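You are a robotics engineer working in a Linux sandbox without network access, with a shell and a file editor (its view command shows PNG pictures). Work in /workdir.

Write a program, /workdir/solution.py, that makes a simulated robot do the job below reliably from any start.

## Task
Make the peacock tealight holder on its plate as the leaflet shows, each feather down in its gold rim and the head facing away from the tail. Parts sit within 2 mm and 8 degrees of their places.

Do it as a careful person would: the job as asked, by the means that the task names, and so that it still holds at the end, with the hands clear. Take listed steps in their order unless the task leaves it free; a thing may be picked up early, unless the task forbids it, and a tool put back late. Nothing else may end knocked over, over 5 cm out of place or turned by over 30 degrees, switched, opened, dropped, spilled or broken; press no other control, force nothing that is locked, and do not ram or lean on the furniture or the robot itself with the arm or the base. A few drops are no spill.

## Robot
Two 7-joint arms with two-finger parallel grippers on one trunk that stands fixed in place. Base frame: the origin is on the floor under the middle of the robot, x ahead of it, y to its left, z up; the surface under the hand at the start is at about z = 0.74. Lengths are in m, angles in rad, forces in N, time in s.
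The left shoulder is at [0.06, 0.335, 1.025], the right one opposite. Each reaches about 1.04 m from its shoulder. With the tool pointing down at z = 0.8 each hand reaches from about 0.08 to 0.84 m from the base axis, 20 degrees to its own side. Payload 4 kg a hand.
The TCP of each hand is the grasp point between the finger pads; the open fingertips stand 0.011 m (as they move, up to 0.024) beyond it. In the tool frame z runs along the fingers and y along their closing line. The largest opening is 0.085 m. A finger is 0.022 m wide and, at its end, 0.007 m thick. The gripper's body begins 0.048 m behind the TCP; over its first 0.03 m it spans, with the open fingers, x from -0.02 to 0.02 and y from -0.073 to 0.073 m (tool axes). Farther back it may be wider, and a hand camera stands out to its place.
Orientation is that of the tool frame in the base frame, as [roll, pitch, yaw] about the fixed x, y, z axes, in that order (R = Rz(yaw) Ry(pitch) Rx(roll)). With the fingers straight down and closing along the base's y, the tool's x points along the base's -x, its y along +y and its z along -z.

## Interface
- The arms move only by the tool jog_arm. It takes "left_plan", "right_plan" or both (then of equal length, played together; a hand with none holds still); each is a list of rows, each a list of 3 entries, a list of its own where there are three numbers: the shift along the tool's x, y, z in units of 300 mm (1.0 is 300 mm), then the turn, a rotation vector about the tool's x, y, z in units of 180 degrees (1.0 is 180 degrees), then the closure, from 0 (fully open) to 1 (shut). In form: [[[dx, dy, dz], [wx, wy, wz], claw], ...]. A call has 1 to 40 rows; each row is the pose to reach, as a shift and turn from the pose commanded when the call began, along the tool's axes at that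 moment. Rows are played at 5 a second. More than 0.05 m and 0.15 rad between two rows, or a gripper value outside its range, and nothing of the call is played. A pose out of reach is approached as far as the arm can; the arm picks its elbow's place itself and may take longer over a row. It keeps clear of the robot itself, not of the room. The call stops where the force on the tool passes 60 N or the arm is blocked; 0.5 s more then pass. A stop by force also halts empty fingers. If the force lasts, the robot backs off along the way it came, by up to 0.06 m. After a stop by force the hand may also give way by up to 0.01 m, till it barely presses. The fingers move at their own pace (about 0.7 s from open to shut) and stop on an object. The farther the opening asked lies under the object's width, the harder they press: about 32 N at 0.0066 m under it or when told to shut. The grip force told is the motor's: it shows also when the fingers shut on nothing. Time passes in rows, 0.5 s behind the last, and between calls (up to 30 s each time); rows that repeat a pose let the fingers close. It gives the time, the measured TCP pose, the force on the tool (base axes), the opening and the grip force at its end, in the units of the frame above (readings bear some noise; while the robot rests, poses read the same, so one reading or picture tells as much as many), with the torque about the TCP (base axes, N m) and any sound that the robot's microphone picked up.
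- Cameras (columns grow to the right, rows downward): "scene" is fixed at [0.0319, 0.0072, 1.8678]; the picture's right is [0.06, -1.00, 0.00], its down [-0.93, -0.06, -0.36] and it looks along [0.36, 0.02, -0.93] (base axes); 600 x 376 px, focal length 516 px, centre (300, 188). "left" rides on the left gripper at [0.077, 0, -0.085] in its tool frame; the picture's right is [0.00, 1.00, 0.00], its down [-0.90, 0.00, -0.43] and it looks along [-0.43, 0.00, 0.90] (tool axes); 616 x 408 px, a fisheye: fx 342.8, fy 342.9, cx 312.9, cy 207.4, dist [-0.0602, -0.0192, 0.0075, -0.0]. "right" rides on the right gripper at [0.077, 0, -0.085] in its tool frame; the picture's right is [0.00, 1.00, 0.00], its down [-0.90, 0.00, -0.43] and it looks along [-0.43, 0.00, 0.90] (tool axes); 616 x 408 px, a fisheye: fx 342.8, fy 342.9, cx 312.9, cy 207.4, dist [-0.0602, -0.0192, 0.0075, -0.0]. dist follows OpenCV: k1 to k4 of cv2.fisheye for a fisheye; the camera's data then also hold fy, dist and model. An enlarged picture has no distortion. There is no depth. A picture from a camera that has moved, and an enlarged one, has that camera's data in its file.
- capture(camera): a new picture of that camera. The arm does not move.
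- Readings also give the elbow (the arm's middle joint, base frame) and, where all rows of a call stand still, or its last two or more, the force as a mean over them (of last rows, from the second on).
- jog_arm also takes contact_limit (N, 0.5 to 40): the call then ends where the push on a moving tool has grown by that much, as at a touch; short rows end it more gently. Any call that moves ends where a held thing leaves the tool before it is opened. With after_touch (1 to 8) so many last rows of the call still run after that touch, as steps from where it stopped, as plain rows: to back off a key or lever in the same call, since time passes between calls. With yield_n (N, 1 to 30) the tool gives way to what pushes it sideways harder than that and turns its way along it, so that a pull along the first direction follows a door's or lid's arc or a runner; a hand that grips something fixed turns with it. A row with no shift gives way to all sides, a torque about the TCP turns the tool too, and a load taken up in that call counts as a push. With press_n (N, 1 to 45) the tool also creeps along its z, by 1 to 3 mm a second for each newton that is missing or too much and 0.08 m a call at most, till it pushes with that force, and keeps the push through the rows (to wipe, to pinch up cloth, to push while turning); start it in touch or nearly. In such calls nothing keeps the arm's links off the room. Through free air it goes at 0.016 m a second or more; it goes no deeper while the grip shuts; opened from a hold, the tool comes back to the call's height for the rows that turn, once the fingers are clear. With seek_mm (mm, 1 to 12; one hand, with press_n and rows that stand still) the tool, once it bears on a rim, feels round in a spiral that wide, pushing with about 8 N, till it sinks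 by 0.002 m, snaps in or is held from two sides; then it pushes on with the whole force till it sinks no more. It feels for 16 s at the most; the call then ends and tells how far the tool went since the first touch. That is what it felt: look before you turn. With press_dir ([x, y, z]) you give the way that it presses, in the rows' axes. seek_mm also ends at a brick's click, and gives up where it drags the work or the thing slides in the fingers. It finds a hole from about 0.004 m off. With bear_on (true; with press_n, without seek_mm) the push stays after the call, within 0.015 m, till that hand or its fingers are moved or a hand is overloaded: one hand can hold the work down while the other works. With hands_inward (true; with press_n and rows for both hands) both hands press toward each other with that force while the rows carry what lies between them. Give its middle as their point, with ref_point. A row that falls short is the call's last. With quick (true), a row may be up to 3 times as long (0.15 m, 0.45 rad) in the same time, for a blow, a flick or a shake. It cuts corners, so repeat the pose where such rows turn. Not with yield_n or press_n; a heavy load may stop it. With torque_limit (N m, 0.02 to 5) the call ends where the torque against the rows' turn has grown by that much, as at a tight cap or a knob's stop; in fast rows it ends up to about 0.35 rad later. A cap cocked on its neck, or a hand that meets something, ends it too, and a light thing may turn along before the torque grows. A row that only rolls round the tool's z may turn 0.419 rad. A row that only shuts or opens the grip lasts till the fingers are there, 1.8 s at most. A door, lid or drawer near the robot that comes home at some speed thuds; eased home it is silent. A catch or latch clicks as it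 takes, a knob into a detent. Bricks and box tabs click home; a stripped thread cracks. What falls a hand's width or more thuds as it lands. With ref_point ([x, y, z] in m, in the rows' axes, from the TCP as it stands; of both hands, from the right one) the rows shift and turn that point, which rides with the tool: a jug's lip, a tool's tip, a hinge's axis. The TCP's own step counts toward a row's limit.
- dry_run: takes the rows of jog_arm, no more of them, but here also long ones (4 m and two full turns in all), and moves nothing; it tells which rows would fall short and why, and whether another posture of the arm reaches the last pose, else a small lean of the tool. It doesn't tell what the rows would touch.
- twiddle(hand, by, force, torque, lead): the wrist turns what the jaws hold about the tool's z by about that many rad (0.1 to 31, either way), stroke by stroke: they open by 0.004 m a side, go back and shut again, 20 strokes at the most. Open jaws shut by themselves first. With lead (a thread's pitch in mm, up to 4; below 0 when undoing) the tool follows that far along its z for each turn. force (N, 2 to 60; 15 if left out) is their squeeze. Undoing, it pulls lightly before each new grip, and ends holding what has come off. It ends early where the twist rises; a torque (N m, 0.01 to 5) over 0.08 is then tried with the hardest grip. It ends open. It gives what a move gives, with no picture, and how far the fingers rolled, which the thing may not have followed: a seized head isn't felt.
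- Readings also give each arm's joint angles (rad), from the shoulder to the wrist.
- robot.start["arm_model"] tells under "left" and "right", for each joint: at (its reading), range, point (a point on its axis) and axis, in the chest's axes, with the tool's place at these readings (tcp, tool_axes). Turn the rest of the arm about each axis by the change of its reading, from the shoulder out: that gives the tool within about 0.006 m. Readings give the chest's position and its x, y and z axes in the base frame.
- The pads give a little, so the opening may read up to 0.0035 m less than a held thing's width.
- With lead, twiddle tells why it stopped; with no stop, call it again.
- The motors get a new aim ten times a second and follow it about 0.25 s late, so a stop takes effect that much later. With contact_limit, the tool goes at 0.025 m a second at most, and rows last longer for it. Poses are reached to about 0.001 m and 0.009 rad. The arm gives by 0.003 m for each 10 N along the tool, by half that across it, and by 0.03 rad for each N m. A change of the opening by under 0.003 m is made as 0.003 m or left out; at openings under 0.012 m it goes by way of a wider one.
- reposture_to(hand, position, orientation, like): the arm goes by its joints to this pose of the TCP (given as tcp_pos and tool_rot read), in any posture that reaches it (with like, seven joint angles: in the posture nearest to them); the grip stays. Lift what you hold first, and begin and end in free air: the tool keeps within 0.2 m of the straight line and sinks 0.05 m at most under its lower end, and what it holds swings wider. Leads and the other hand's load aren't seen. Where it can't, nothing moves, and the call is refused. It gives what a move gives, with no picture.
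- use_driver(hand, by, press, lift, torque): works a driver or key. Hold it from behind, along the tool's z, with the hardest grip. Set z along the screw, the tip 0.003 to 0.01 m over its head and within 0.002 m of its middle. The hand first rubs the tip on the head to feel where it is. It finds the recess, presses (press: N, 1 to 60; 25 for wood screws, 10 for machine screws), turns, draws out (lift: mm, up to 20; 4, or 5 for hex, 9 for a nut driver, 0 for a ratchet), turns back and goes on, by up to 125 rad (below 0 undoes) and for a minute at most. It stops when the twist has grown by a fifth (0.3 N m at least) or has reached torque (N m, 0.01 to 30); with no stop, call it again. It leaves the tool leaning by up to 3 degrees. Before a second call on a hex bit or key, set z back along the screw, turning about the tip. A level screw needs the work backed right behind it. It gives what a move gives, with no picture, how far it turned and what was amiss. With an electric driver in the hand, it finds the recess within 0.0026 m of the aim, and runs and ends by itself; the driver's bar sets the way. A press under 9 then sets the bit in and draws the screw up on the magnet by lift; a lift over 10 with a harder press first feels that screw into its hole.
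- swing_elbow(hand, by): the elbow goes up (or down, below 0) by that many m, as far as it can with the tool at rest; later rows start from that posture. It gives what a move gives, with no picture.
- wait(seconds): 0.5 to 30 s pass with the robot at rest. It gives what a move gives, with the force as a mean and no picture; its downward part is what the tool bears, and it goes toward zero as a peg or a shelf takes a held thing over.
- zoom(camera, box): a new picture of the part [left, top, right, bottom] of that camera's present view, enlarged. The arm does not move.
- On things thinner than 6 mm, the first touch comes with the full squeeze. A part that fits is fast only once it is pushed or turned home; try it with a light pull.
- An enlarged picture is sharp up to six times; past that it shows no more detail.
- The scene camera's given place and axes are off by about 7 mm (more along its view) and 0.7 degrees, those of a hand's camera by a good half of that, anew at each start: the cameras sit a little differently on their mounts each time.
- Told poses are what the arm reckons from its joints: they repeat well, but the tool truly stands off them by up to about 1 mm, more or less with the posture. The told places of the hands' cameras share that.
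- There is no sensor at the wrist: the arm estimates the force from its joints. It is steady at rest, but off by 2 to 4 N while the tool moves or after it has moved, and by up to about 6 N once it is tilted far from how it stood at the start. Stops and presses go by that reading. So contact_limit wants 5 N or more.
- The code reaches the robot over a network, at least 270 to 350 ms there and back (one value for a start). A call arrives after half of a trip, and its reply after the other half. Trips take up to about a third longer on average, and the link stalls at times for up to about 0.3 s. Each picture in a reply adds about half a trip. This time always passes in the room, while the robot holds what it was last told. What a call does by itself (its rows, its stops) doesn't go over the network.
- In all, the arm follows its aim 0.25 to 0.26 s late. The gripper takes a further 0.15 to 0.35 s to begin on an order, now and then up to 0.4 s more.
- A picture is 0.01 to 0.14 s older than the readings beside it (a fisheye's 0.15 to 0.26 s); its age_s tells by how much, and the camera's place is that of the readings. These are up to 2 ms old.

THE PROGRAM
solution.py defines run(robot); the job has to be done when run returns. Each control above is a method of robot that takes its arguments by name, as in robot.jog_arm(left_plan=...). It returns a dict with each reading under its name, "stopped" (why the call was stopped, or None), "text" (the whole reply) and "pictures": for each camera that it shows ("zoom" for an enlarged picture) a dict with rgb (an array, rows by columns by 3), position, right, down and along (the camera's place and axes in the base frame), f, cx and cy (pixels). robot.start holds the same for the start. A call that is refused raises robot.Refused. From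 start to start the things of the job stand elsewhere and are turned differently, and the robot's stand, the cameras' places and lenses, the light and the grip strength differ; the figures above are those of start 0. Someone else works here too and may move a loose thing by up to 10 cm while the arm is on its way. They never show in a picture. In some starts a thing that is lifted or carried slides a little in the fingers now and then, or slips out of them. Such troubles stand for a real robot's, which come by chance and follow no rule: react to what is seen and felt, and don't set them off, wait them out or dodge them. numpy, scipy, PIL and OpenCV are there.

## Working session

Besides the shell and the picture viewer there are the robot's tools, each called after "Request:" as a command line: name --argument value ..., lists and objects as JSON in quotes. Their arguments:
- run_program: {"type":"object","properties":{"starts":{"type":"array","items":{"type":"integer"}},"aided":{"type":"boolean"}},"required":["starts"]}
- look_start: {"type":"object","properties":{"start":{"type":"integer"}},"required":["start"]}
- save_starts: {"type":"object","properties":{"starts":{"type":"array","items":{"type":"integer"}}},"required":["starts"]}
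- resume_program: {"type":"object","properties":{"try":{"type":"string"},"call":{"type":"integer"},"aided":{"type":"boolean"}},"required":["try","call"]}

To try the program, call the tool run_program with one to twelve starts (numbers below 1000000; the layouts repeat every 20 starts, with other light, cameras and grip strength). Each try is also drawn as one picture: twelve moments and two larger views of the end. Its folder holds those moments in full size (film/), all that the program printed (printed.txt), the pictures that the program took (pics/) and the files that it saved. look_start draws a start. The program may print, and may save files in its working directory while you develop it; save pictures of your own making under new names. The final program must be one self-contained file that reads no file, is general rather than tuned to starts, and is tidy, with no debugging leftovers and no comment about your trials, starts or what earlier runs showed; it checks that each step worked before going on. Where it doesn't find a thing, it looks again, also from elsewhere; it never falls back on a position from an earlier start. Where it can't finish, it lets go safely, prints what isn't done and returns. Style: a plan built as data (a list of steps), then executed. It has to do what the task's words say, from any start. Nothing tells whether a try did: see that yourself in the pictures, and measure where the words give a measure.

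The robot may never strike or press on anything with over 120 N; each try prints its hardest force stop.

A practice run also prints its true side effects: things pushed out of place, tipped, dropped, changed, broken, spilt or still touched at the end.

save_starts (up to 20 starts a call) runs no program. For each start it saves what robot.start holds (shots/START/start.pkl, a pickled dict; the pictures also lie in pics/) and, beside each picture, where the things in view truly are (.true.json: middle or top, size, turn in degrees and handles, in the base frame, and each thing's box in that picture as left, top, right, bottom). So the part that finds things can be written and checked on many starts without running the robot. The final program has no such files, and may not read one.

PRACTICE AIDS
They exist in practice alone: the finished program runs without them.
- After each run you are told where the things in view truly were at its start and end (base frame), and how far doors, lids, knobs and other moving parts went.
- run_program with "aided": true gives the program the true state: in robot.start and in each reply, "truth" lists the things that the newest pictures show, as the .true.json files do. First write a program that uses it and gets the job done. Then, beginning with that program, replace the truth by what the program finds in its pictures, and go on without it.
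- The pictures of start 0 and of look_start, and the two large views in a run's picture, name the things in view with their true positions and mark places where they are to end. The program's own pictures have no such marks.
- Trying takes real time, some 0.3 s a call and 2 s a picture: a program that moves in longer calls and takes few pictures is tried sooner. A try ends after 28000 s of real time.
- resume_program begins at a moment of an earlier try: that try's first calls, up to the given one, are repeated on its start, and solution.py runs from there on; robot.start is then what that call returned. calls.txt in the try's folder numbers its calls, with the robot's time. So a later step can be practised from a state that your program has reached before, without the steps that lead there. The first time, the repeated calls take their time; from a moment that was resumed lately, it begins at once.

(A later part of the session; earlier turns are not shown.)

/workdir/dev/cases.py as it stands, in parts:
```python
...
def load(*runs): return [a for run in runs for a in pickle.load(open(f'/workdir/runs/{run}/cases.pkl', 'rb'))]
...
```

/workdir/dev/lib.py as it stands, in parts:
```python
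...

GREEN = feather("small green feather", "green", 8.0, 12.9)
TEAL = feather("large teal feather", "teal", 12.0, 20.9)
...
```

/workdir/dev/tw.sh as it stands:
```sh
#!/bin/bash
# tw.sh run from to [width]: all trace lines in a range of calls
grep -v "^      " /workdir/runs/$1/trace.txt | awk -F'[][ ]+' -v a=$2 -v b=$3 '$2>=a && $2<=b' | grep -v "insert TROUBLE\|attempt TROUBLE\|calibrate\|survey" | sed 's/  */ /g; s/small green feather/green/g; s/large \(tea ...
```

View /tmp/o.png

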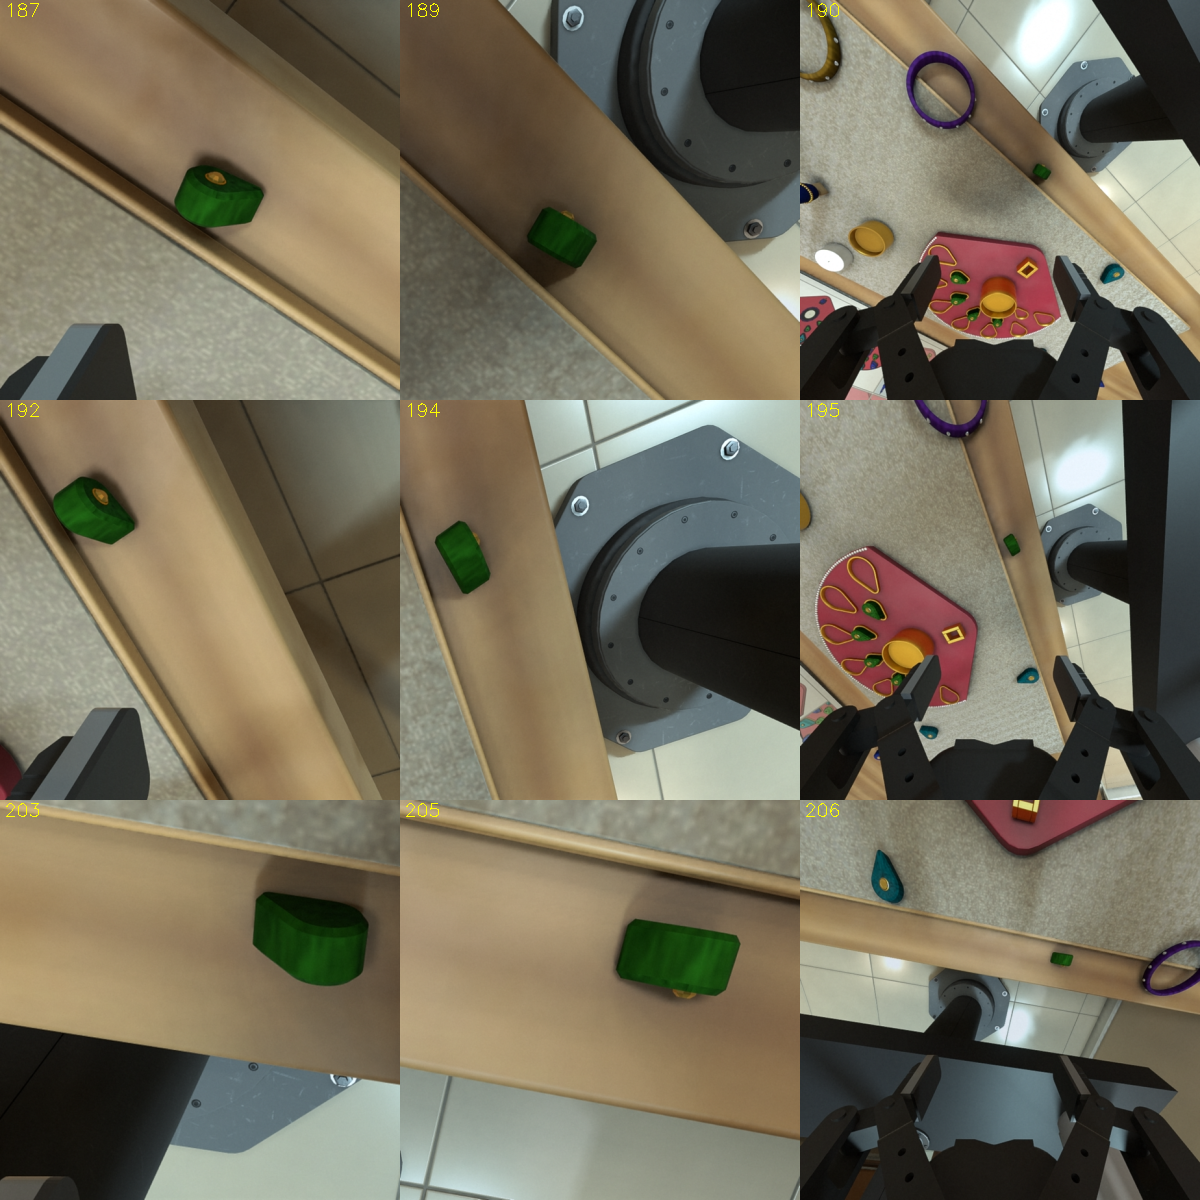

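```bash
cd /workdir/dev && cat > k4.py <<'EOF'
import sys,pickle,numpy as np
D=pickle.load(open(f'/workdir/runs/{sys.argv[1]}/log.pkl','rb')); s=sys.argv[2]
for i in range(int(sys.argv[3])-1,int(sys.argv[4])):
    n,k,r=D['log'][i]
    if isinstance(r,str): print(i+1,n,'REFUSED'); continue
    if s+'_tcp_pos' not in r: print(i+1,n); continue
    print(i+1,n[:4],r['time'],np.round(np.array(r[s+'_tcp_pos'])*1000,1),np.round(np.degrees(r[s+'_tool_rot'])),'F',r[s+'_wrist_force'],'o',r[s+'_gripper_width'],r[s+'_gripper_force'],{a:b for a,b in k.items() if a in('press_n','contact_limit')},(r['stopped'] or '')[:40])
EOF
python k4.py 047_start305 right 196 200; python k4.py 047_start305 right 207 211; grep -n "def fingertip" -A4 ../src/20_shapes.py; grep -n "def relief" -A32 ../src/50_world.py; grep -n "class Relief" -A40 ../src/50_world.py; grep -h -A3 " drag " ../runs/0[34]*/trace.txt | grep -c drag
```

```text
196 repo 413.1 [ 329.9 -195.   799.1] [-180.    0. -110.] F [2.4, -0.2, 1.8] o 0.0853 0.1 {} 
197 jog_ 415.5 [ 330.3 -194.7  799.4] [-180.    0. -110.] F [2.5, -0.5, 1.6] o 0.004 0.1 {} 
198 jog_ 419.5 [ 329.7 -195.2  779.6] [-180.    0. -110.] F [1.5, -0.1, 1.8] o 0.0045 0.1 {'contact_limit': 5.0} stopped in row 16 (right hand): the forc
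199 jog_ 422.9 [ 312.  -178.2  777.7] [-180.    0. -110.] F [2.3, -1.8, 0.5] o 0.0045 0.1 {'press_n': 5.0} 
200 jog_ 424.6 [ 312.6 -177.6  808.2] [-180.    0. -110.] F [0.9, -0.7, -0.6] o 0.0045 0.1 {} 
207 repo 440.8 [ 329.5 -193.7  800.1] [-180.    0.   10.] F [-0.2, 1.9, 1.9] o 0.0853 0.0 {} 
208 jog_ 443.2 [ 329.3 -193.6  800.4] [-180.    0.   10.] F [-0.4, 1.8, 1.9] o 0.0045 0.1 {} 
209 jog_ 447.3 [ 329.3 -193.9  779.8] [-180.    0.   10.] F [1.1, -0.6, 3.5] o 0.0045 0.1 {'contact_limit': 5.0} stopped in row 16 (right hand): the forc
210 jog_ 450.7 [ 311.7 -177.   770.9] [-180.    0.   10.] F [1.4, -1.9, 1.9] o 0.0045 0.1 {'press_n': 5.0} 
211 jog_ 452.3 [ 312.1 -175.8  800.8] [-180.    0.   10.] F [-0.4, 0.5, -0.8] o 0.0045 0.0 {} 
259:def fingertip(opening):
260-    """How far the fingertips stand beyond the TCP; they swing on links as they close."""
261-    link, spread = 0.05715, 0.037
262-    return 0.0107 + np.sqrt(link ** 2 - (spread - (FULL_OPENING - opening) / 2) ** 2) - np.sqrt(link ** 2 - spread ** 2)
263-
134:    def relief(self, *without):
135-        """The obstacles, leaving out some loose things; before the survey, anything may be as tall as the leaflet."""
136-        if self.plate is None:
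137-            return Relief(self.table + LEAFLET_LENGTH * np.cos(LEAFLET_LEAN), [])
138-        bodies = [moved(self.mat, rectangle(*(np.outer(MAT_HALF + 1 * MM, (-1, 1)).ravel()))), moved(self.plate, PLATE_OUTLINE)]
139-        bodies += [moved(self.plate, body) for body in PLATE_FITTINGS] + self.seated_bodies()
140-        bodies += [self.body_of(thing) for thing in self.things if not any(
141-            thing is other or thing.pose is None and span((thing.place - other.place)[:2]) < 0.7 * other.kind.radius
142-            for other in without)]
143-        bodies += [moved(self.mat, rectangle(-1, 1, -1.5, -MAT_HALF[1] - WALL_BEYOND_MAT) + UP)]
144-        if self.leaflet is not None:
145-            side = LEAFLET_HALF + 3 * MM
146-            for rise in np.arange(0.01, LEAFLET_LENGTH * np.cos(LEAFLET_LEAN) + 0.02, 0.01):
147-                strip = rectangle((rise - 0.01) * np.tan(LEAFLET_LEAN) - 6 * MM, 0.2, -side, side)
148-                bodies.append(moved(self.leaflet, strip + UP * rise))
149-        return Relief(self.table, bodies)
150-
151-    def blind(self, view):
152-        """The pixels in which the table cannot be seen."""
153-        if self.leaflet is None:
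154-            return view.gripper()
155-        return view.gripper() | view.cover([self.leaflet_body()], 2)
156-
157-    def fixtures(self, view, colour, but=None):
158-        """The pixels where that colour belongs to the plate or to what is already seated on it."""
159-        bodies = [moved(self.plate @ T, slot.kind.body) for slot, T in self.seated.items()
160-                  if slot is not but and (slot.kind.colour == colour or colour in PLATE_COLOURS)]
161-        if colour in PLATE_COLOURS:
162-            bodies += [moved(self.plate, body) for body in PLATE_FITTINGS]
163-        if colour == "wood":
164-            felt = view.cover([moved(self.mat, FELT.points * (0.97, 0.985, 1))])
165-            return ~felt | view.cover([moved(self.plate, PLATE_OUTLINE * 1.05)])
166-        return view.cover(bodies, 2.0 * MM / view.cell + 1)
69:class Relief:
70-    """The height of whatever stands on each spot of the table."""
71-    CELL = 1 * MM
72-
73-    def __init__(self, table, bodies):
74-        heights = np.full(np.round((AREA[1] - AREA[0]) / self.CELL).astype(int)[::-1], table, np.float32)
75-        for body in sorted(bodies, key=lambda body: body[:, 2].max()):
76-            corners = np.round((body[:, :2] - AREA[0]) / self.CELL * 16).astype(np.int32)
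77-            cv2.fillConvexPoly(heights, cv2.convexHull(corners), float(body[:, 2].max()), shift=4)
78-        self.layers = {0: heights}
79-
80-    def gap(self, points, margin):
81-        """How far the lowest of the points (last but one axis) stays above the things within a margin of it."""
82-        cells = round(margin / self.CELL)
83-        if cells not in self.layers:
84-            self.layers[cells] = cv2.dilate(self.layers[0], np.ones((2 * cells + 1,) * 2))
85-        return (points[..., 2] - sample(self.layers[cells], (points[..., :2] - AREA[0]) / self.CELL)).min(-1)
86-
87-
88-class World:
89-    """What the cameras have found so far."""
90-
91-    def __init__(self):
92-        self.table = TABLE_GUESS
93-        self.plate = self.mat = self.leaflet = None
94-        self.things = []
95-        self.seated = {}        # slot -> pose in the plate's frame
96-
97-    @property
98-    def felt(self):
99-        return self.table + MAT_THICKNESS
100-
101-    def on_plate(self, point):
102-        outline = cv2.convexHull(PLATE_OUTLINE[:, :2].astype(np.float32))
103-        return cv2.pointPolygonTest(outline, moved(inv(self.plate), point)[:2].tolist(), False) > 0
104-
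105-    def forget(self, thing):
106-        self.things = [other for other in self.things if other is not thing]
107-
108-    def add(self, thing):
109-        """Notes an examined thing in place of the earlier sightings of it."""
85
```

```bash
cd /workdir && for r in runs/03[5-9]* runs/04*; do [ -f $r/trace.txt ] && grep -q " drag " $r/trace.txt && { echo "== $r"; grep -B3 -A3 " drag " $r/trace.txt | grep " examine \| drag " | sed 's/  */ /g; s/examine \(\w*\).*->/ex/; s/small green feather/green/; s/large \(\w*\) feather/\1/; s/ mid.*//' | cut -c1-100 | head -8; }; done
```

```text
== runs/035_start157
[ 51 182] ex green [288.4 -33.5 746.5 90.4 25.7 -99.3] s0.86 n1
[ 56 196] drag green [270.7 -15.8 746.5 90.4 25.7 -99.3] s0.86 n1 
[ 62 203] ex green [325.5 23.1 750.6 -0. 0. 5.8] s1.00 n1
== runs/035_start164
[ 138 315] ex green [ 286.5 199.7 740.6 -0. -0. -127. ] s0.89 n1
[ 143 331] drag green [ 263.4 209.3 740.6 -0. -0. -127. ] s0.89 n1 
[ 152 357] ex green [603.4 215.9 748.2 -90.4 24.6 -93.9] s0.94 n1
== runs/035_start167
[ 133 300] ex green [332.4 173.2 746.4 -88.8 -23.8 -89.5] s0.87 n1
[ 138 315] drag green [307.4 173.2 746.4 -88.8 -23.8 -89.5] s0.87 n1 
[ 145 333] ex green [547.2 373.6 740.1 0. 0. -16.2] s1.00 n1
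== runs/036_start157
[ 56 195] drag green [270.5 -50.9 746.9 90.6 24.8 -99.3] s0.91 n1 
[ 62 202] ex green [325.5 22.7 750.7 -0. 0. 6.1] s1.00 n1
[ 180 400] drag green [270.3 -15.7 746.8 89.2 24.8 -99.2] s0.96 n1 
[ 186 406] ex green [ 268.7 -26.5 750.9 179.6 -0.2 -108.7] s1.00 n1
== runs/036_start164
[ 141 330] drag green [ 263.3 209.6 740.5 -0. -0. -126.3] s0.88 n1 
[ 150 356] ex green [603.3 216.3 748.2 -91. 24.5 -94.1] s0.73 n1
== runs/036_start167
[ 117 282] ex None 
[ 122 298] drag green [307.7 173.1 747.8 -91.4 -24.2 -88.4] s0.80 n2 
[ 129 317] ex green [546.5 373.8 739.8 0.5 4. -16.3] s0.82 n1
[ 653 1239] drag TROUBLE no grasp was found for the gold bangle
== runs/038_start170
[ 52 186] ex green [343.6 -48.3 747.7 -89.5 24.8 89. ] s0.82 n1
[ 57 201] drag green [318.6 -48.3 747.7 -89.5 24.8 89. ] s0.82 n1 
[ 63 208] ex green [349.9 64.8 750.9 0. 0. 43.3] s0.99 n1
== runs/038_start176
[ 458 893] ex blue [ 791.6 61.8 740. 0. 0. -123.9] s0.89 n1
[ 458 893] drag TROUBLE no grasp was found for the blue
[ 463 904] ex blue [ 791.2 61.7 740. -0. 0. -123.7] s0.85 n1
[ 463 904] drag TROUBLE no grasp was found for the blue
[ 468 914] ex blue [ 791.5 61.8 740. 0. 0. -124.1] s0.99 n1
[ 468 914] drag TROUBLE no grasp was found for the blue
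[ 473 924] ex blue [ 791.6 61.7 740. 0. -0. -124.3] s0.98 n1
[ 473 924] drag TROUBLE no grasp was found for the blue
== runs/038_start178
[ 140 321] ex blue [547.1 227.4 751.8 -0. 0. 82.2] s1.00 n1
[ 145 337] drag green [556.4 306.2 740.8 -0. 0. -10.7] s0.88 n2 
[ 152 351] ex green [ 270.5 230.5 751.3 -178.5 -0.8 179.6] s0.81 n1
== runs/039_start176
[ 107 265] ex blue [ 790.3 63.1 743.4 -0.7 8.5 -124.4] s0.67 n1
[ 114 285] drag blue [ 767.2 72.7 743.4 -0.7 8.5 -124.4] s0.67 n1 
[ 120 291] ex blue [ 787.2 67.3 744.2 -1.1 19. -123.1] s0.71 n1
[ 120 291] drag TROUBLE no grasp was found for the blue
[ 125 298] ex blue [ 787.2 65. 740.2 8.6 -13.7 -124.7] s0.66 n1
[ 125 298] drag TROUBLE no grasp was found for the blue
[ 130 305] ex blue [ 787.2 65.2 739. 6.3 -7.3 -124.6] s0.62 n1
[ 130 305] drag TROUBLE no grasp was found for the blue
== runs/039_start185
[ 44 166] ex peacock head [ 517. -388.8 751.9 -0. -0. -117.7] s0.75 n1
[ 50 182] ex blue [ 740. 102.4 740.9 0. -0. -155.9] s1.00 n1
[ 56 202] drag blue [ 716.9 92.9 740.9 0. -0. -155.9] s1.00 n1 
[ 64 220] ex blue [624.9 206.8 751.9 0. -0. -61.4] s1.00 n1
== runs/040_start182
[ 75 215] ex green [334.6 13.8 740.5 0. -0. 77.2] s0.99 n1
[ 80 231] drag green [311.5 23.4 740.5 0. -0. 77.2] s0.99 n1 
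[ 86 239] ex green [363.8 142.8 751.5 0. 0. 162.7] s1.00 n1
== runs/040_start187
[ 140 326] drag green [319.1 171.7 745.9 74.5 -24.3 -87.7] s0.74 n1 
[ 148 340] ex green [546.1 375. 740. 0. -0. -16.2] s1.00 n1
[ 398 801] ex blue [636.6 151.6 751. 0. -0. 81.2] s1.00 n1
[ 403 808] ex blue [636.5 151.7 751. 0. 0. 81.4] s1.00 n1
[ 403 808] drag TROUBLE no grasp was found for the blue
[ 408 815] ex blue [636.7 151.8 751. 0. 0. 81.4] s0.99 n1
== runs/040_start189
[ 214 508] drag green [294.5 402.8 747.1 89.8 24.9 166.7] s0.95 n1 (4.8s)
[ 222 535] ex green [ 302.8 383.8 751.8 179.9 -0. -171.2] s0.94 n1
== runs/040_start196
[ 467 917] ex blue [ 791.5 62.7 740.6 -0. 0. -123.9] s0.83 n1
[ 473 936] drag blue [ 768.4 72.3 740.6 -0. 0. -123.9] s0.83 n1 
[ 479 945] ex blue [ 771.9 71.1 740.6 -0. -0. -123.7] s0.88 n1
== runs/041_start264
[ 137 303] ex green [ 287.6 198. 739.2 -3.1 -5.1 -126.3] s0.79 n1
[ 142 320] drag green [ 262.6 198. 739.2 -3.1 -5.1 -126.3] s0.79 n1 
[ 151 345] ex green [603. 214. 747.9 -90.3 25. -93.8] s0.90 n1
== runs/041_start265
[ 161 363] drag green [ 318.7 -178.5 747.3 -91. 24.4 102.1] s0.99 n1 
[ 167 370] ex green [ 335.6 -195.6 746.7 -92. 23.8 101.4] s0.92 n1
[ 172 386] drag green [ 317.9 -177.9 746.7 -92. 23.8 101.4] s0.92 n1 
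[ 178 393] ex green [ 333.7 -192.7 746.7 -91.9 23.8 100.5] s0.91 n1
[ 183 409] drag green [ 324.2 -169.6 746.7 -91.9 23.8 100.5] s0.91 n1 
[ 189 415] ex green [ 334. -192.4 747.3 -91.1 24.2 100.5] s0.99 n1
== runs/041_start270
[ 56 196] drag green [318.2 -47.6 747.9 -89.1 27.8 89.2] s0.73 n1 
[ 62 203] ex green [349. 65.4 751.9 -0. -0. 43.1] s0.99 n1
== runs/041_start272
[ 141 323] drag green [228.8 86. 746.4 -89.3 24.9 103.4] s0.97 n1 
[ 147 330] ex green [460.5 199.8 740.4 0. -0. 110.4] s1.00 n1
== runs/041_start275
[ 380 722] ex blue [310.6 186.4 740.1 0. -0. -25.7] s0.97 n1
[ 385 737] drag blue [320.2 209.5 740.1 0. -0. -25.7] s0.97 n1 
[ 391 744] ex blue [316.9 202.7 740.1 -0. 0. -25.7] s0.99 n1
== runs/041_start277
[ 55 192] drag green [268.3 -16. 747.5 90. 25.9 -99.2] s0.86 n1 
[ 61 199] ex None 
[ 66 204] ex green [452.4 27.6 751.5 -0. -0. 99.8] s0.95 n1
== runs/046_start316
[ 545 1100] drag blue [ 767.4 73.1 740.3 0. -0. -124.1] s0.92 n1 
[ 551 1108] ex blue [ 770.3 71.6 740.3 0. -0. -124. ] s0.79 n1
== runs/047_start305
[ 68 201] drag green [ 319.4 -179.4 747.1 -90.3 24.2 102.7] s0.96 n1 
[ 74 208] ex green [367.6 -92.6 751.3 -0. 0. 47.7] s0.99 n1
[ 200 425] drag green [ 319.3 -179.2 746.9 -89.4 24.6 102.5] s0.99 n2 
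[ 206 437] ex green [ 336.5 -197.3 747.5 -89.1 24.8 91.2] s1.00 n1
[ 211 452] drag green [ 318.8 -179.6 747.5 -89.1 24.8 91.2] s1.00 n1 
[ 217 459] ex green [ 335.9 -196.5 747.1 -87.3 25.2 91. ] s0.99 n1
[ 222 475] drag green [ 318.2 -178.9 747.1 -87.3 25.2 91. ] s0.99 n1 
[ 228 481] ex green [ 335.9 -196.7 747.2 -87.7 24.9 91. ] s1.00 n1
== runs/047_start316
[ 449 913] drag blue [ 766.7 63.3 740.4 0. -0. -124. ] s1.00 n1 
[ 457 930] ex blue [ 774.1 65. 740.4 0. -0. -124.6] s0.99 n1
```

```bash
cd /workdir/dev && ./tw.sh 047_start316 505 700 170 | sed 's/jog_arm stopped in//; s/the force on the tool changed.*/contact/; s/; the commanded.*//' | grep -v " tp " | head -70; python k4.py 047_start316 right 514 526;  python k4.py 047_start316 right 543 548; python k4.py 047_start316 right 557 564; python k4.py 047_start316 right 601 609
```

```text
[ 506 1038] ex right purple bangle [ 398.6 -374.9 751.4 2.7 -21. -6.7] s0.85 n1 mid [ 396.8 -375. 756.1] TRUE purple silk [ 396. -375. 756.] yaw129 tilt21 
[ 511 1046] ex right None 
[ 511 1046] choose_grasp right seat w62 gap4.0 lean20 cost0.8 [ 4.5 -2.6 19.3 -180. -20. 150. ] tool [ 395.6 -378.1 771. 167.4 -2.8 146.3] 
[ 518 1062] STOPPED  row 2 (right hand): the held thing left the tool
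[ 519 1063] STOPPED  row 3 (right hand): the held thing left the tool
[ 520 1063] ml s0.55 d[ 1.9 -0.7] yaw0.0 mid [ 1.6 -0.7 16.1] TRUE purple silk [ 1.6 -1. 16.6] yaw-20 tilt21 
[ 521 1065] pick opening 52.4 F 3.6 load [ 4.3 -2.5 19.6 -180. -20. 150. ] 
[ 524 1071] ml s0.62 d[ 2. -0.] yaw-0.0 mid [ 1.7 -0. 16.1] TRUE purple silk [ 1.4 -0. 16.9] yaw-15 tilt0 
[ 525 1073] line_up TROUBLE the purple bangle has moved in the fingers
[ 532 1087] lay_down purple bangle [596.8 28.7 754.1 0. -0. 145.6] s0.80 n2 
[ 538 1095] ex right purple bangle [597. 27.6 751.4 -0. -0. 144.9] s0.87 n1 mid [597. 27.6 755.8] TRUE purple silk [596. 28. 756.] yaw-79 tilt0 
[ 538 1095] choose_grasp right seat w62 gap4.0 lean0 cost-1.8 [ 0. 0. 21.3 -180. 0. -165. ] tool [ 597. 27.6 772.7 -180. 0. -20.1] 
[ 545 1108] ml s0.54 d[ 0.2 -1.6] yaw0.0 mid [ 0.2 -1.6 17.1] TRUE purple silk [-0.9 0.7 17.4] yaw-59 tilt0 
[ 546 1111] STOPPED  row 3 (right hand): the held thing left the tool
[ 547 1113] pick TROUBLE the purple bangle slipped out of the fingers
[ 554 1120] ex right purple bangle [598.1 27.8 751.4 -0. 0. 1.2] s0.93 n1 mid [598.1 27.8 755.8] TRUE purple silk [597. 28. 756.] yaw-79 tilt0 
[ 554 1120] choose_grasp right seat w62 gap4.0 lean0 cost-1.8 [ 0. 0. 21.3 180. 0. -15. ] tool [598.1 27.8 772.7 180. 0. -13.8] 
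[ 560 1134] STOPPED  row 2 (right hand): the held thing left the tool
[ 561 1136] STOPPED  row 3 (right hand): the held thing left the tool
[ 562 1138] STOPPED  row 3 (right hand): the held thing left the tool
[ 564 1141] ml s0.64 d[ 0.6 -0.7] yaw-0.0 mid [ 0.7 -0.7 16.6] TRUE purple silk [ 0.7 0.5 15. ] yaw-71 tilt0 
[ 565 1144] pick opening 54.4 F 2.3 load [ -0.9 -0.5 21.6 180. -0. -15. ] 
[ 568 1147] ml s0.62 d[ 0. -0.1] yaw-0.0 mid [ 0.7 -0.8 16.6] TRUE purple silk [ 0.5 0.8 15.9] yaw-71 tilt0 
[ 570 1149] ml s0.64 d[ 0.1 -0.1] yaw-0.0 mid [ 0.8 -0.8 16.6] TRUE purple silk [ 0.6 0.9 15.4] yaw-71 tilt0 
[ 570 1149] line_up True off [ -0.3 -0.1 2. 0.1 0.1 178.6] aim-tcp [ 0. -0.2 -0.1] 
[ 571 1151] insert True off [ -0.3 -0.1 -0.1 0.1 0.1 178.6] 
[ 579 1162] inspect purple bangle number 1 on the post: False [ -0.2 1.1 21.9 -24.8 -2.7 -2.9] 0.90 0.91 0.90 0.91 0.91 0.54 TRUE purple silk [ 0.4 3.4 25.6] yaw94 tilt24
[ 579 1162] attempt ==== purple bangle number 1 on the post False (5.1s)
[ 583 1169] inspect purple bangle number 1 on the post: False [ -0.2 1.1 21.9 -24.8 -2.8 -2.9] 0.91 0.91 0.92 0.91 0.92 0.59 TRUE purple silk [ 0.4 3.6 25.6] yaw94 tilt24
[ 588 1188] nudge purple bangle [ 597.5 -176.4 785.3 -24.8 -2.8 -179.1] s0.92 n1 
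[ 588 1188] attempt ==== purple bangle number 1 on the post False 
[ 593 1195] inspect purple bangle number 1 on the post: True [ 0.7 -0.8 -0. 0. -0. 0. ] 0.82 0.82 0.84 0.84 0.85 0.51 TRUE purple silk [ 1.6 -0.5 4.6] yaw94 tilt0 
[ 593 1195] attempt ==== purple bangle number 1 on the post True 
[ 598 1202] ex right gold bangle [ 457.1 -493.3 751.4 -0. -0. 3. ] s0.96 n1 mid [ 457.1 -493.3 756.5] TRUE gold silk ba [ 456. -494. 756.] yaw49 tilt0 
[ 598 1202] choose_grasp right seat w62 gap4.0 lean0 cost-1.8 [ 0. 0. 21.3 180. 0. 90. ] tool [ 457.1 -493.3 772.7 180. 0. 93. ] 
[ 604 1215] STOPPED  row 2 (right hand): the held thing left the tool
[ 605 1216] STOPPED  row 2 (right hand): the held thing left the tool
[ 606 1216] ml s0.55 d[-0.4 0.7] yaw-0.0 mid [-0.1 0.7 16.2] TRUE gold silk ba [-0.7 -0.7 16.9] yaw-45 tilt0 
[ 608 1221] pick TROUBLE the gold bangle slipped out of the fingers
[ 615 1228] ex right gold bangle [ 456.1 -493.9 751.4 -0. -0. 0.6] s0.94 n1 mid [ 456.1 -493.9 756. ] TRUE gold silk ba [ 455. -494. 756.] yaw49 tilt0 
[ 615 1228] choose_grasp right seat w62 gap4.0 lean0 cost-1.8 [ 0. 0. 21.3 180. 0. 90. ] tool [ 456.1 -493.9 772.7 180. 0. 90.6] 
[ 622 1241] ml s0.83 d[ 0. -0.2] yaw0.0 mid [-0.3 -0.2 16.9] TRUE gold silk ba [-1.2 -0.9 17.3] yaw-44 tilt0 
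[ 623 1243] pick opening 51.6 F 3.7 load [ 0.2 0.3 21.9 -180. -0. 90. ] 
[ 626 1248] ml s0.71 d[ 0.1 -0.1] yaw0.0 mid [-0.2 -0.3 16.9] TRUE gold silk ba [-1.6 -1.1 17.5] yaw-44 tilt0 
[ 628 1250] ml s0.68 d[ 0.1 -0.3] yaw0.0 mid [-0.3 -0.5 16.9] TRUE gold silk ba [-0.6 -0.5 18.2] yaw-44 tilt0 
[ 630 1252] ml s0.68 d[ 0. -0.3] yaw0.0 mid [-0.3 -0.5 16.9] TRUE gold silk ba [-1. -0.9 17.1] yaw-44 tilt0 
[ 632 1254] ml s0.68 d[ 0.1 -0.3] yaw0.0 mid [-0.3 -0.4 16.9] TRUE gold silk ba [-1. -1.2 18. ] yaw-44 tilt0 
[ 632 1254] line_up True off [ -0. 0. 2.2 0.1 -0.2 176.7] aim-tcp [ 0. 0.2 -0.5] 
[ 633 1256] insert True off [ -0.1 0.1 -0.8 0.1 -0.2 176.7] 
[ 641 1268] inspect gold bangle number 2 on the post: False [ -0.3 -0.1 11.7 -5.5 -18.3 -1.7] 0.90 0.93 0.92 0.93 0.92 0.44 TRUE purple silk [ 2. -0.4 -5.4] yaw94 tilt0 
[ 641 1268] attempt ==== gold bangle number 2 on the post False (4.7s)
[ 645 1275] inspect gold bangle number 2 on the post: False [ -0.3 -0.2 11.7 -4.9 -18.5 -4. ] 0.91 0.91 0.92 0.93 0.92 0.44 TRUE purple silk [ 1.8 -0.5 -5.4] yaw94 tilt0 
[ 650 1291] nudge gold bangle [ 597.1 -175.2 785.1 -4.9 -18.5 179.9] s0.93 n1 
[ 650 1291] attempt ==== gold bangle number 2 on the post False 
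[ 655 1297] inspect gold bangle number 2 on the post: True [ 0.8 0.1 0. 0. 0. -0.1] 0.86 0.86 0.85 0.85 0.86 0.30 TRUE gold silk ba [1.4 0.5 4.6] yaw224 tilt0 
[ 655 1297] attempt ==== gold bangle number 2 on the post True 
[ 660 1304] ex right None 
[ 665 1311] ex right purple bangle [ 577.9 -566.2 740.4 -0. -0. -1.7] s0.87 n1 mid [ 577.9 -566.2 744.3] TRUE purple silk [ 577. -567. 745.] yaw29 tilt0 
[ 665 1311] choose_grasp right seat w62 gap4.0 lean0 cost-1.8 [ 0. 0. 21.3 180. 0. 120. ] tool [ 577.9 -566.2 761.7 180. 0. 118.3] 
[ 672 1324] ml s0.55 d[0.3 1.6] yaw-0.0 mid [ 0.1 1.6 16. ] TRUE purple silk [-1.3 -0.7 17.2] yaw-92 tilt0 
[ 673 1327] STOPPED  row 3 (right hand): the held thing left the tool
[ 674 1328] pick TROUBLE the purple bangle slipped out of the fingers
[ 681 1336] ex right purple bangle [ 578.4 -566.4 740.4 -0. -0. -0.6] s0.89 n1 mid [ 578.4 -566.4 745.2] TRUE purple silk [ 578. -567. 745.] yaw28 tilt0 
[ 681 1336] choose_grasp right seat w62 gap4.0 lean0 cost-1.8 [ 0. 0. 21.3 180. 0. 120. ] tool [ 578.4 -566.4 761.7 -180. 0. 119.4] 
[ 688 1350] ml s0.56 d[-2. -1.9] yaw0.0 mid [-1.6 -1.9 17. ] TRUE purple silk [-1.1 -0.1 16. ] yaw-92 tilt0 
[ 689 1352] pick opening 53.6 F 4.2 load [ 0.2 -0.3 22. 180. 0. 120. ] 
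[ 692 1357] ml s0.91 d[-0.4 -0.1] yaw-0.0 mid [-0.1 -0.1 17. ] TRUE purple silk [-0.7 -0.6 17.5] yaw-93 tilt0 
[ 694 1360] ml s0.93 d[-0.5 -0.1] yaw0.0 mid [-0.1 -0.1 17. ] TRUE purple silk [-1.1 -0.3 18.1] yaw-93 tilt0 
[ 694 1360] line_up True off [ -0.2 -0.2 2.2 0.4 -0.2 176.5] aim-tcp [ 0.4 0.2 -0.1] 
[ 695 1362] insert True off [ -0.5 -0.4 -0.3 0.4 -0.2 176.5] 
514 jog_ 1054.5 [ 391.5 -386.3  806.4] [167.  -3. 146.] F [-0.4, 0.8, -0.3] o 0.0704 0.1 {} 
515 zoom
516 jog_ 1056.3 [ 392.  -382.7  794.6] [168.  -3. 146.] F [1.8, 0.0, 0.5] o 0.0704 0.0 {} 
517 jog_ 1059.0 [ 394.5 -377.9  771.3] [167.  -3. 146.] F [0.3, 1.4, 0.8] o 0.0704 0.0 {'contact_limit': 7.0} 
518 jog_ 1061.5 [ 394.1 -377.8  771.2] [167.  -3. 146.] F [-0.6, 0.4, -0.1] o 0.0544 5.1 {} stopped in row 2 (right hand): the held 
519 jog_ 1062.7 [ 393.8 -377.7  771.3] [167.  -3. 146.] F [-0.5, 0.3, -0.4] o 0.056 10.2 {} stopped in row 3 (right hand): the held 
520 zoom
521 jog_ 1064.9 [ 388.9 -378.   798.1] [167.  -3. 146.] F [0.0, 1.1, -0.8] o 0.0524 3.6 {} 
522 jog_ 1066.2 [ 388.5 -378.1  817.7] [167.  -3. 146.] F [0.6, 0.4, -2.5] o 0.0524 3.3 {} 
523 repo 1070.8 [ 600.6 -173.7  837.7] [ 180.  -20. -154.] F [0.4, -0.1, -0.6] o 0.0524 3.3 {} 
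524 zoom
525 jog_ 1072.8 [ 600.5 -173.5  853.3] [ 180.  -20. -154.] F [0.8, -0.8, -1.0] o 0.0524 3.6 {} 
526 repo 1076.7 [593.   33.5 822.9] [-180.  -20.  -64.] F [0.3, 0.7, -1.2] o 0.0524 3.7 {} 
543 jog_ 1106.8 [596.3  27.8 772.1] [-180.    0.  -20.] F [0.5, 0.7, 0.4] o 0.0704 0.0 {'contact_limit': 7.0} 
544 jog_ 1108.5 [596.6  28.1 773.3] [-180.    0.  -20.] F [-0.4, 0.4, 2.9] o 0.0532 10.4 {} 
545 zoom
546 jog_ 1111.3 [596.6  27.8 794.8] [-180.    0.  -20.] F [-0.4, 1.1, -1.0] o 0.0536 0.0 {} stopped in row 3 (right hand): the held 
547 jog_ 1112.7 [596.6  27.8 794.7] [-180.    0.  -20.] F [-0.4, 1.0, -1.0] o 0.0536 0.1 {} 
548 jog_ 1113.9 [596.7  27.2 814.4] [-180.    0.  -20.] F [-0.5, 1.0, -0.9] o 0.0536 0.1 {} 
557 zoom
558 jog_ 1129.9 [597.5  28.2 785.6] [180.  -0. -13.] F [0.2, 0.3, 1.6] o 0.0704 0.0 {} 
559 jog_ 1131.8 [597.   27.7 772.4] [180.  -0. -13.] F [0.0, 1.5, 0.6] o 0.0704 0.1 {'contact_limit': 7.0} 
560 jog_ 1134.4 [597.8  27.9 771.6] [180.   0. -13.] F [0.8, 0.0, -0.5] o 0.0548 6.1 {} stopped in row 2 (right hand): the held 
561 jog_ 1135.8 [597.8  28.3 772. ] [180.   0. -13.] F [0.6, -0.6, -0.5] o 0.0632 0.1 {} stopped in row 3 (right hand): the held 
562 jog_ 1137.9 [597.6  28.3 772.1] [180.   0. -13.] F [-0.4, -0.1, -1.4] o 0.0632 0.1 {} stopped in row 3 (right hand): the held 
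563 jog_ 1141.3 [597.8  28.6 773.3] [180.   0. -13.] F [-0.3, 0.2, -0.9] o 0.0544 2.8 {} 
564 zoom
601 zoom
602 jog_ 1211.0 [ 455.8 -492.7  785.8] [180.  -0.  94.] F [0.7, 0.4, 0.0] o 0.07 0.0 {} 
603 jog_ 1212.9 [ 456.2 -493.4  772.3] [180.  -0.  94.] F [0.8, 0.9, 0.3] o 0.07 0.0 {'contact_limit': 7.0} 
604 jog_ 1215.3 [ 455.8 -493.5  772.5] [180.  -0.  94.] F [-0.3, 0.7, 1.2] o 0.0548 6.5 {} stopped in row 2 (right hand): the held 
605 jog_ 1216.4 [ 455.8 -493.6  772.7] [180.  -0.  94.] F [0.0, 0.6, -0.5] o 0.0572 8.3 {} stopped in row 2 (right hand): the held 
606 zoom
607 jog_ 1219.3 [ 455.5 -493.3  794.8] [180.   0.  94.] F [-0.2, 0.8, -1.1] o 0.054 0.1 {} 
608 jog_ 1220.8 [ 455.4 -493.3  794.8] [180.   0.  94.] F [-0.3, 0.9, -1.1] o 0.054 0.0 {} 
609 jog_ 1221.9 [ 456.2 -493.1  815.3] [180.   0.  94.] F [0.2, -0.8, -1.7] o 0.054 0.2 {} 
```

```bash
cd /workdir; ls; wc -l src/*.py; cat build.sh
```

```text
build.sh
dev
ov.py
pics
runs
shots
solution.py
src
start0
    30 src/00_top.py
    93 src/10_geometry.py
   315 src/20_shapes.py
   189 src/30_view.py
   201 src/35_fit.py
   184 src/40_arm.py
   243 src/50_world.py
    92 src/55_route.py
   213 src/60_grasp.py
   131 src/65_examine.py
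    37 src/70_plan.py
   576 src/80_builder.py
    36 src/90_run.py
  2340 total
#!/bin/bash
# build.sh [extra files]: lib.py is the clean program, solution.py the program plus extras
cd /workdir; cat src/*.py > dev/lib.py; cat dev/lib.py "$@" > solution.py
```

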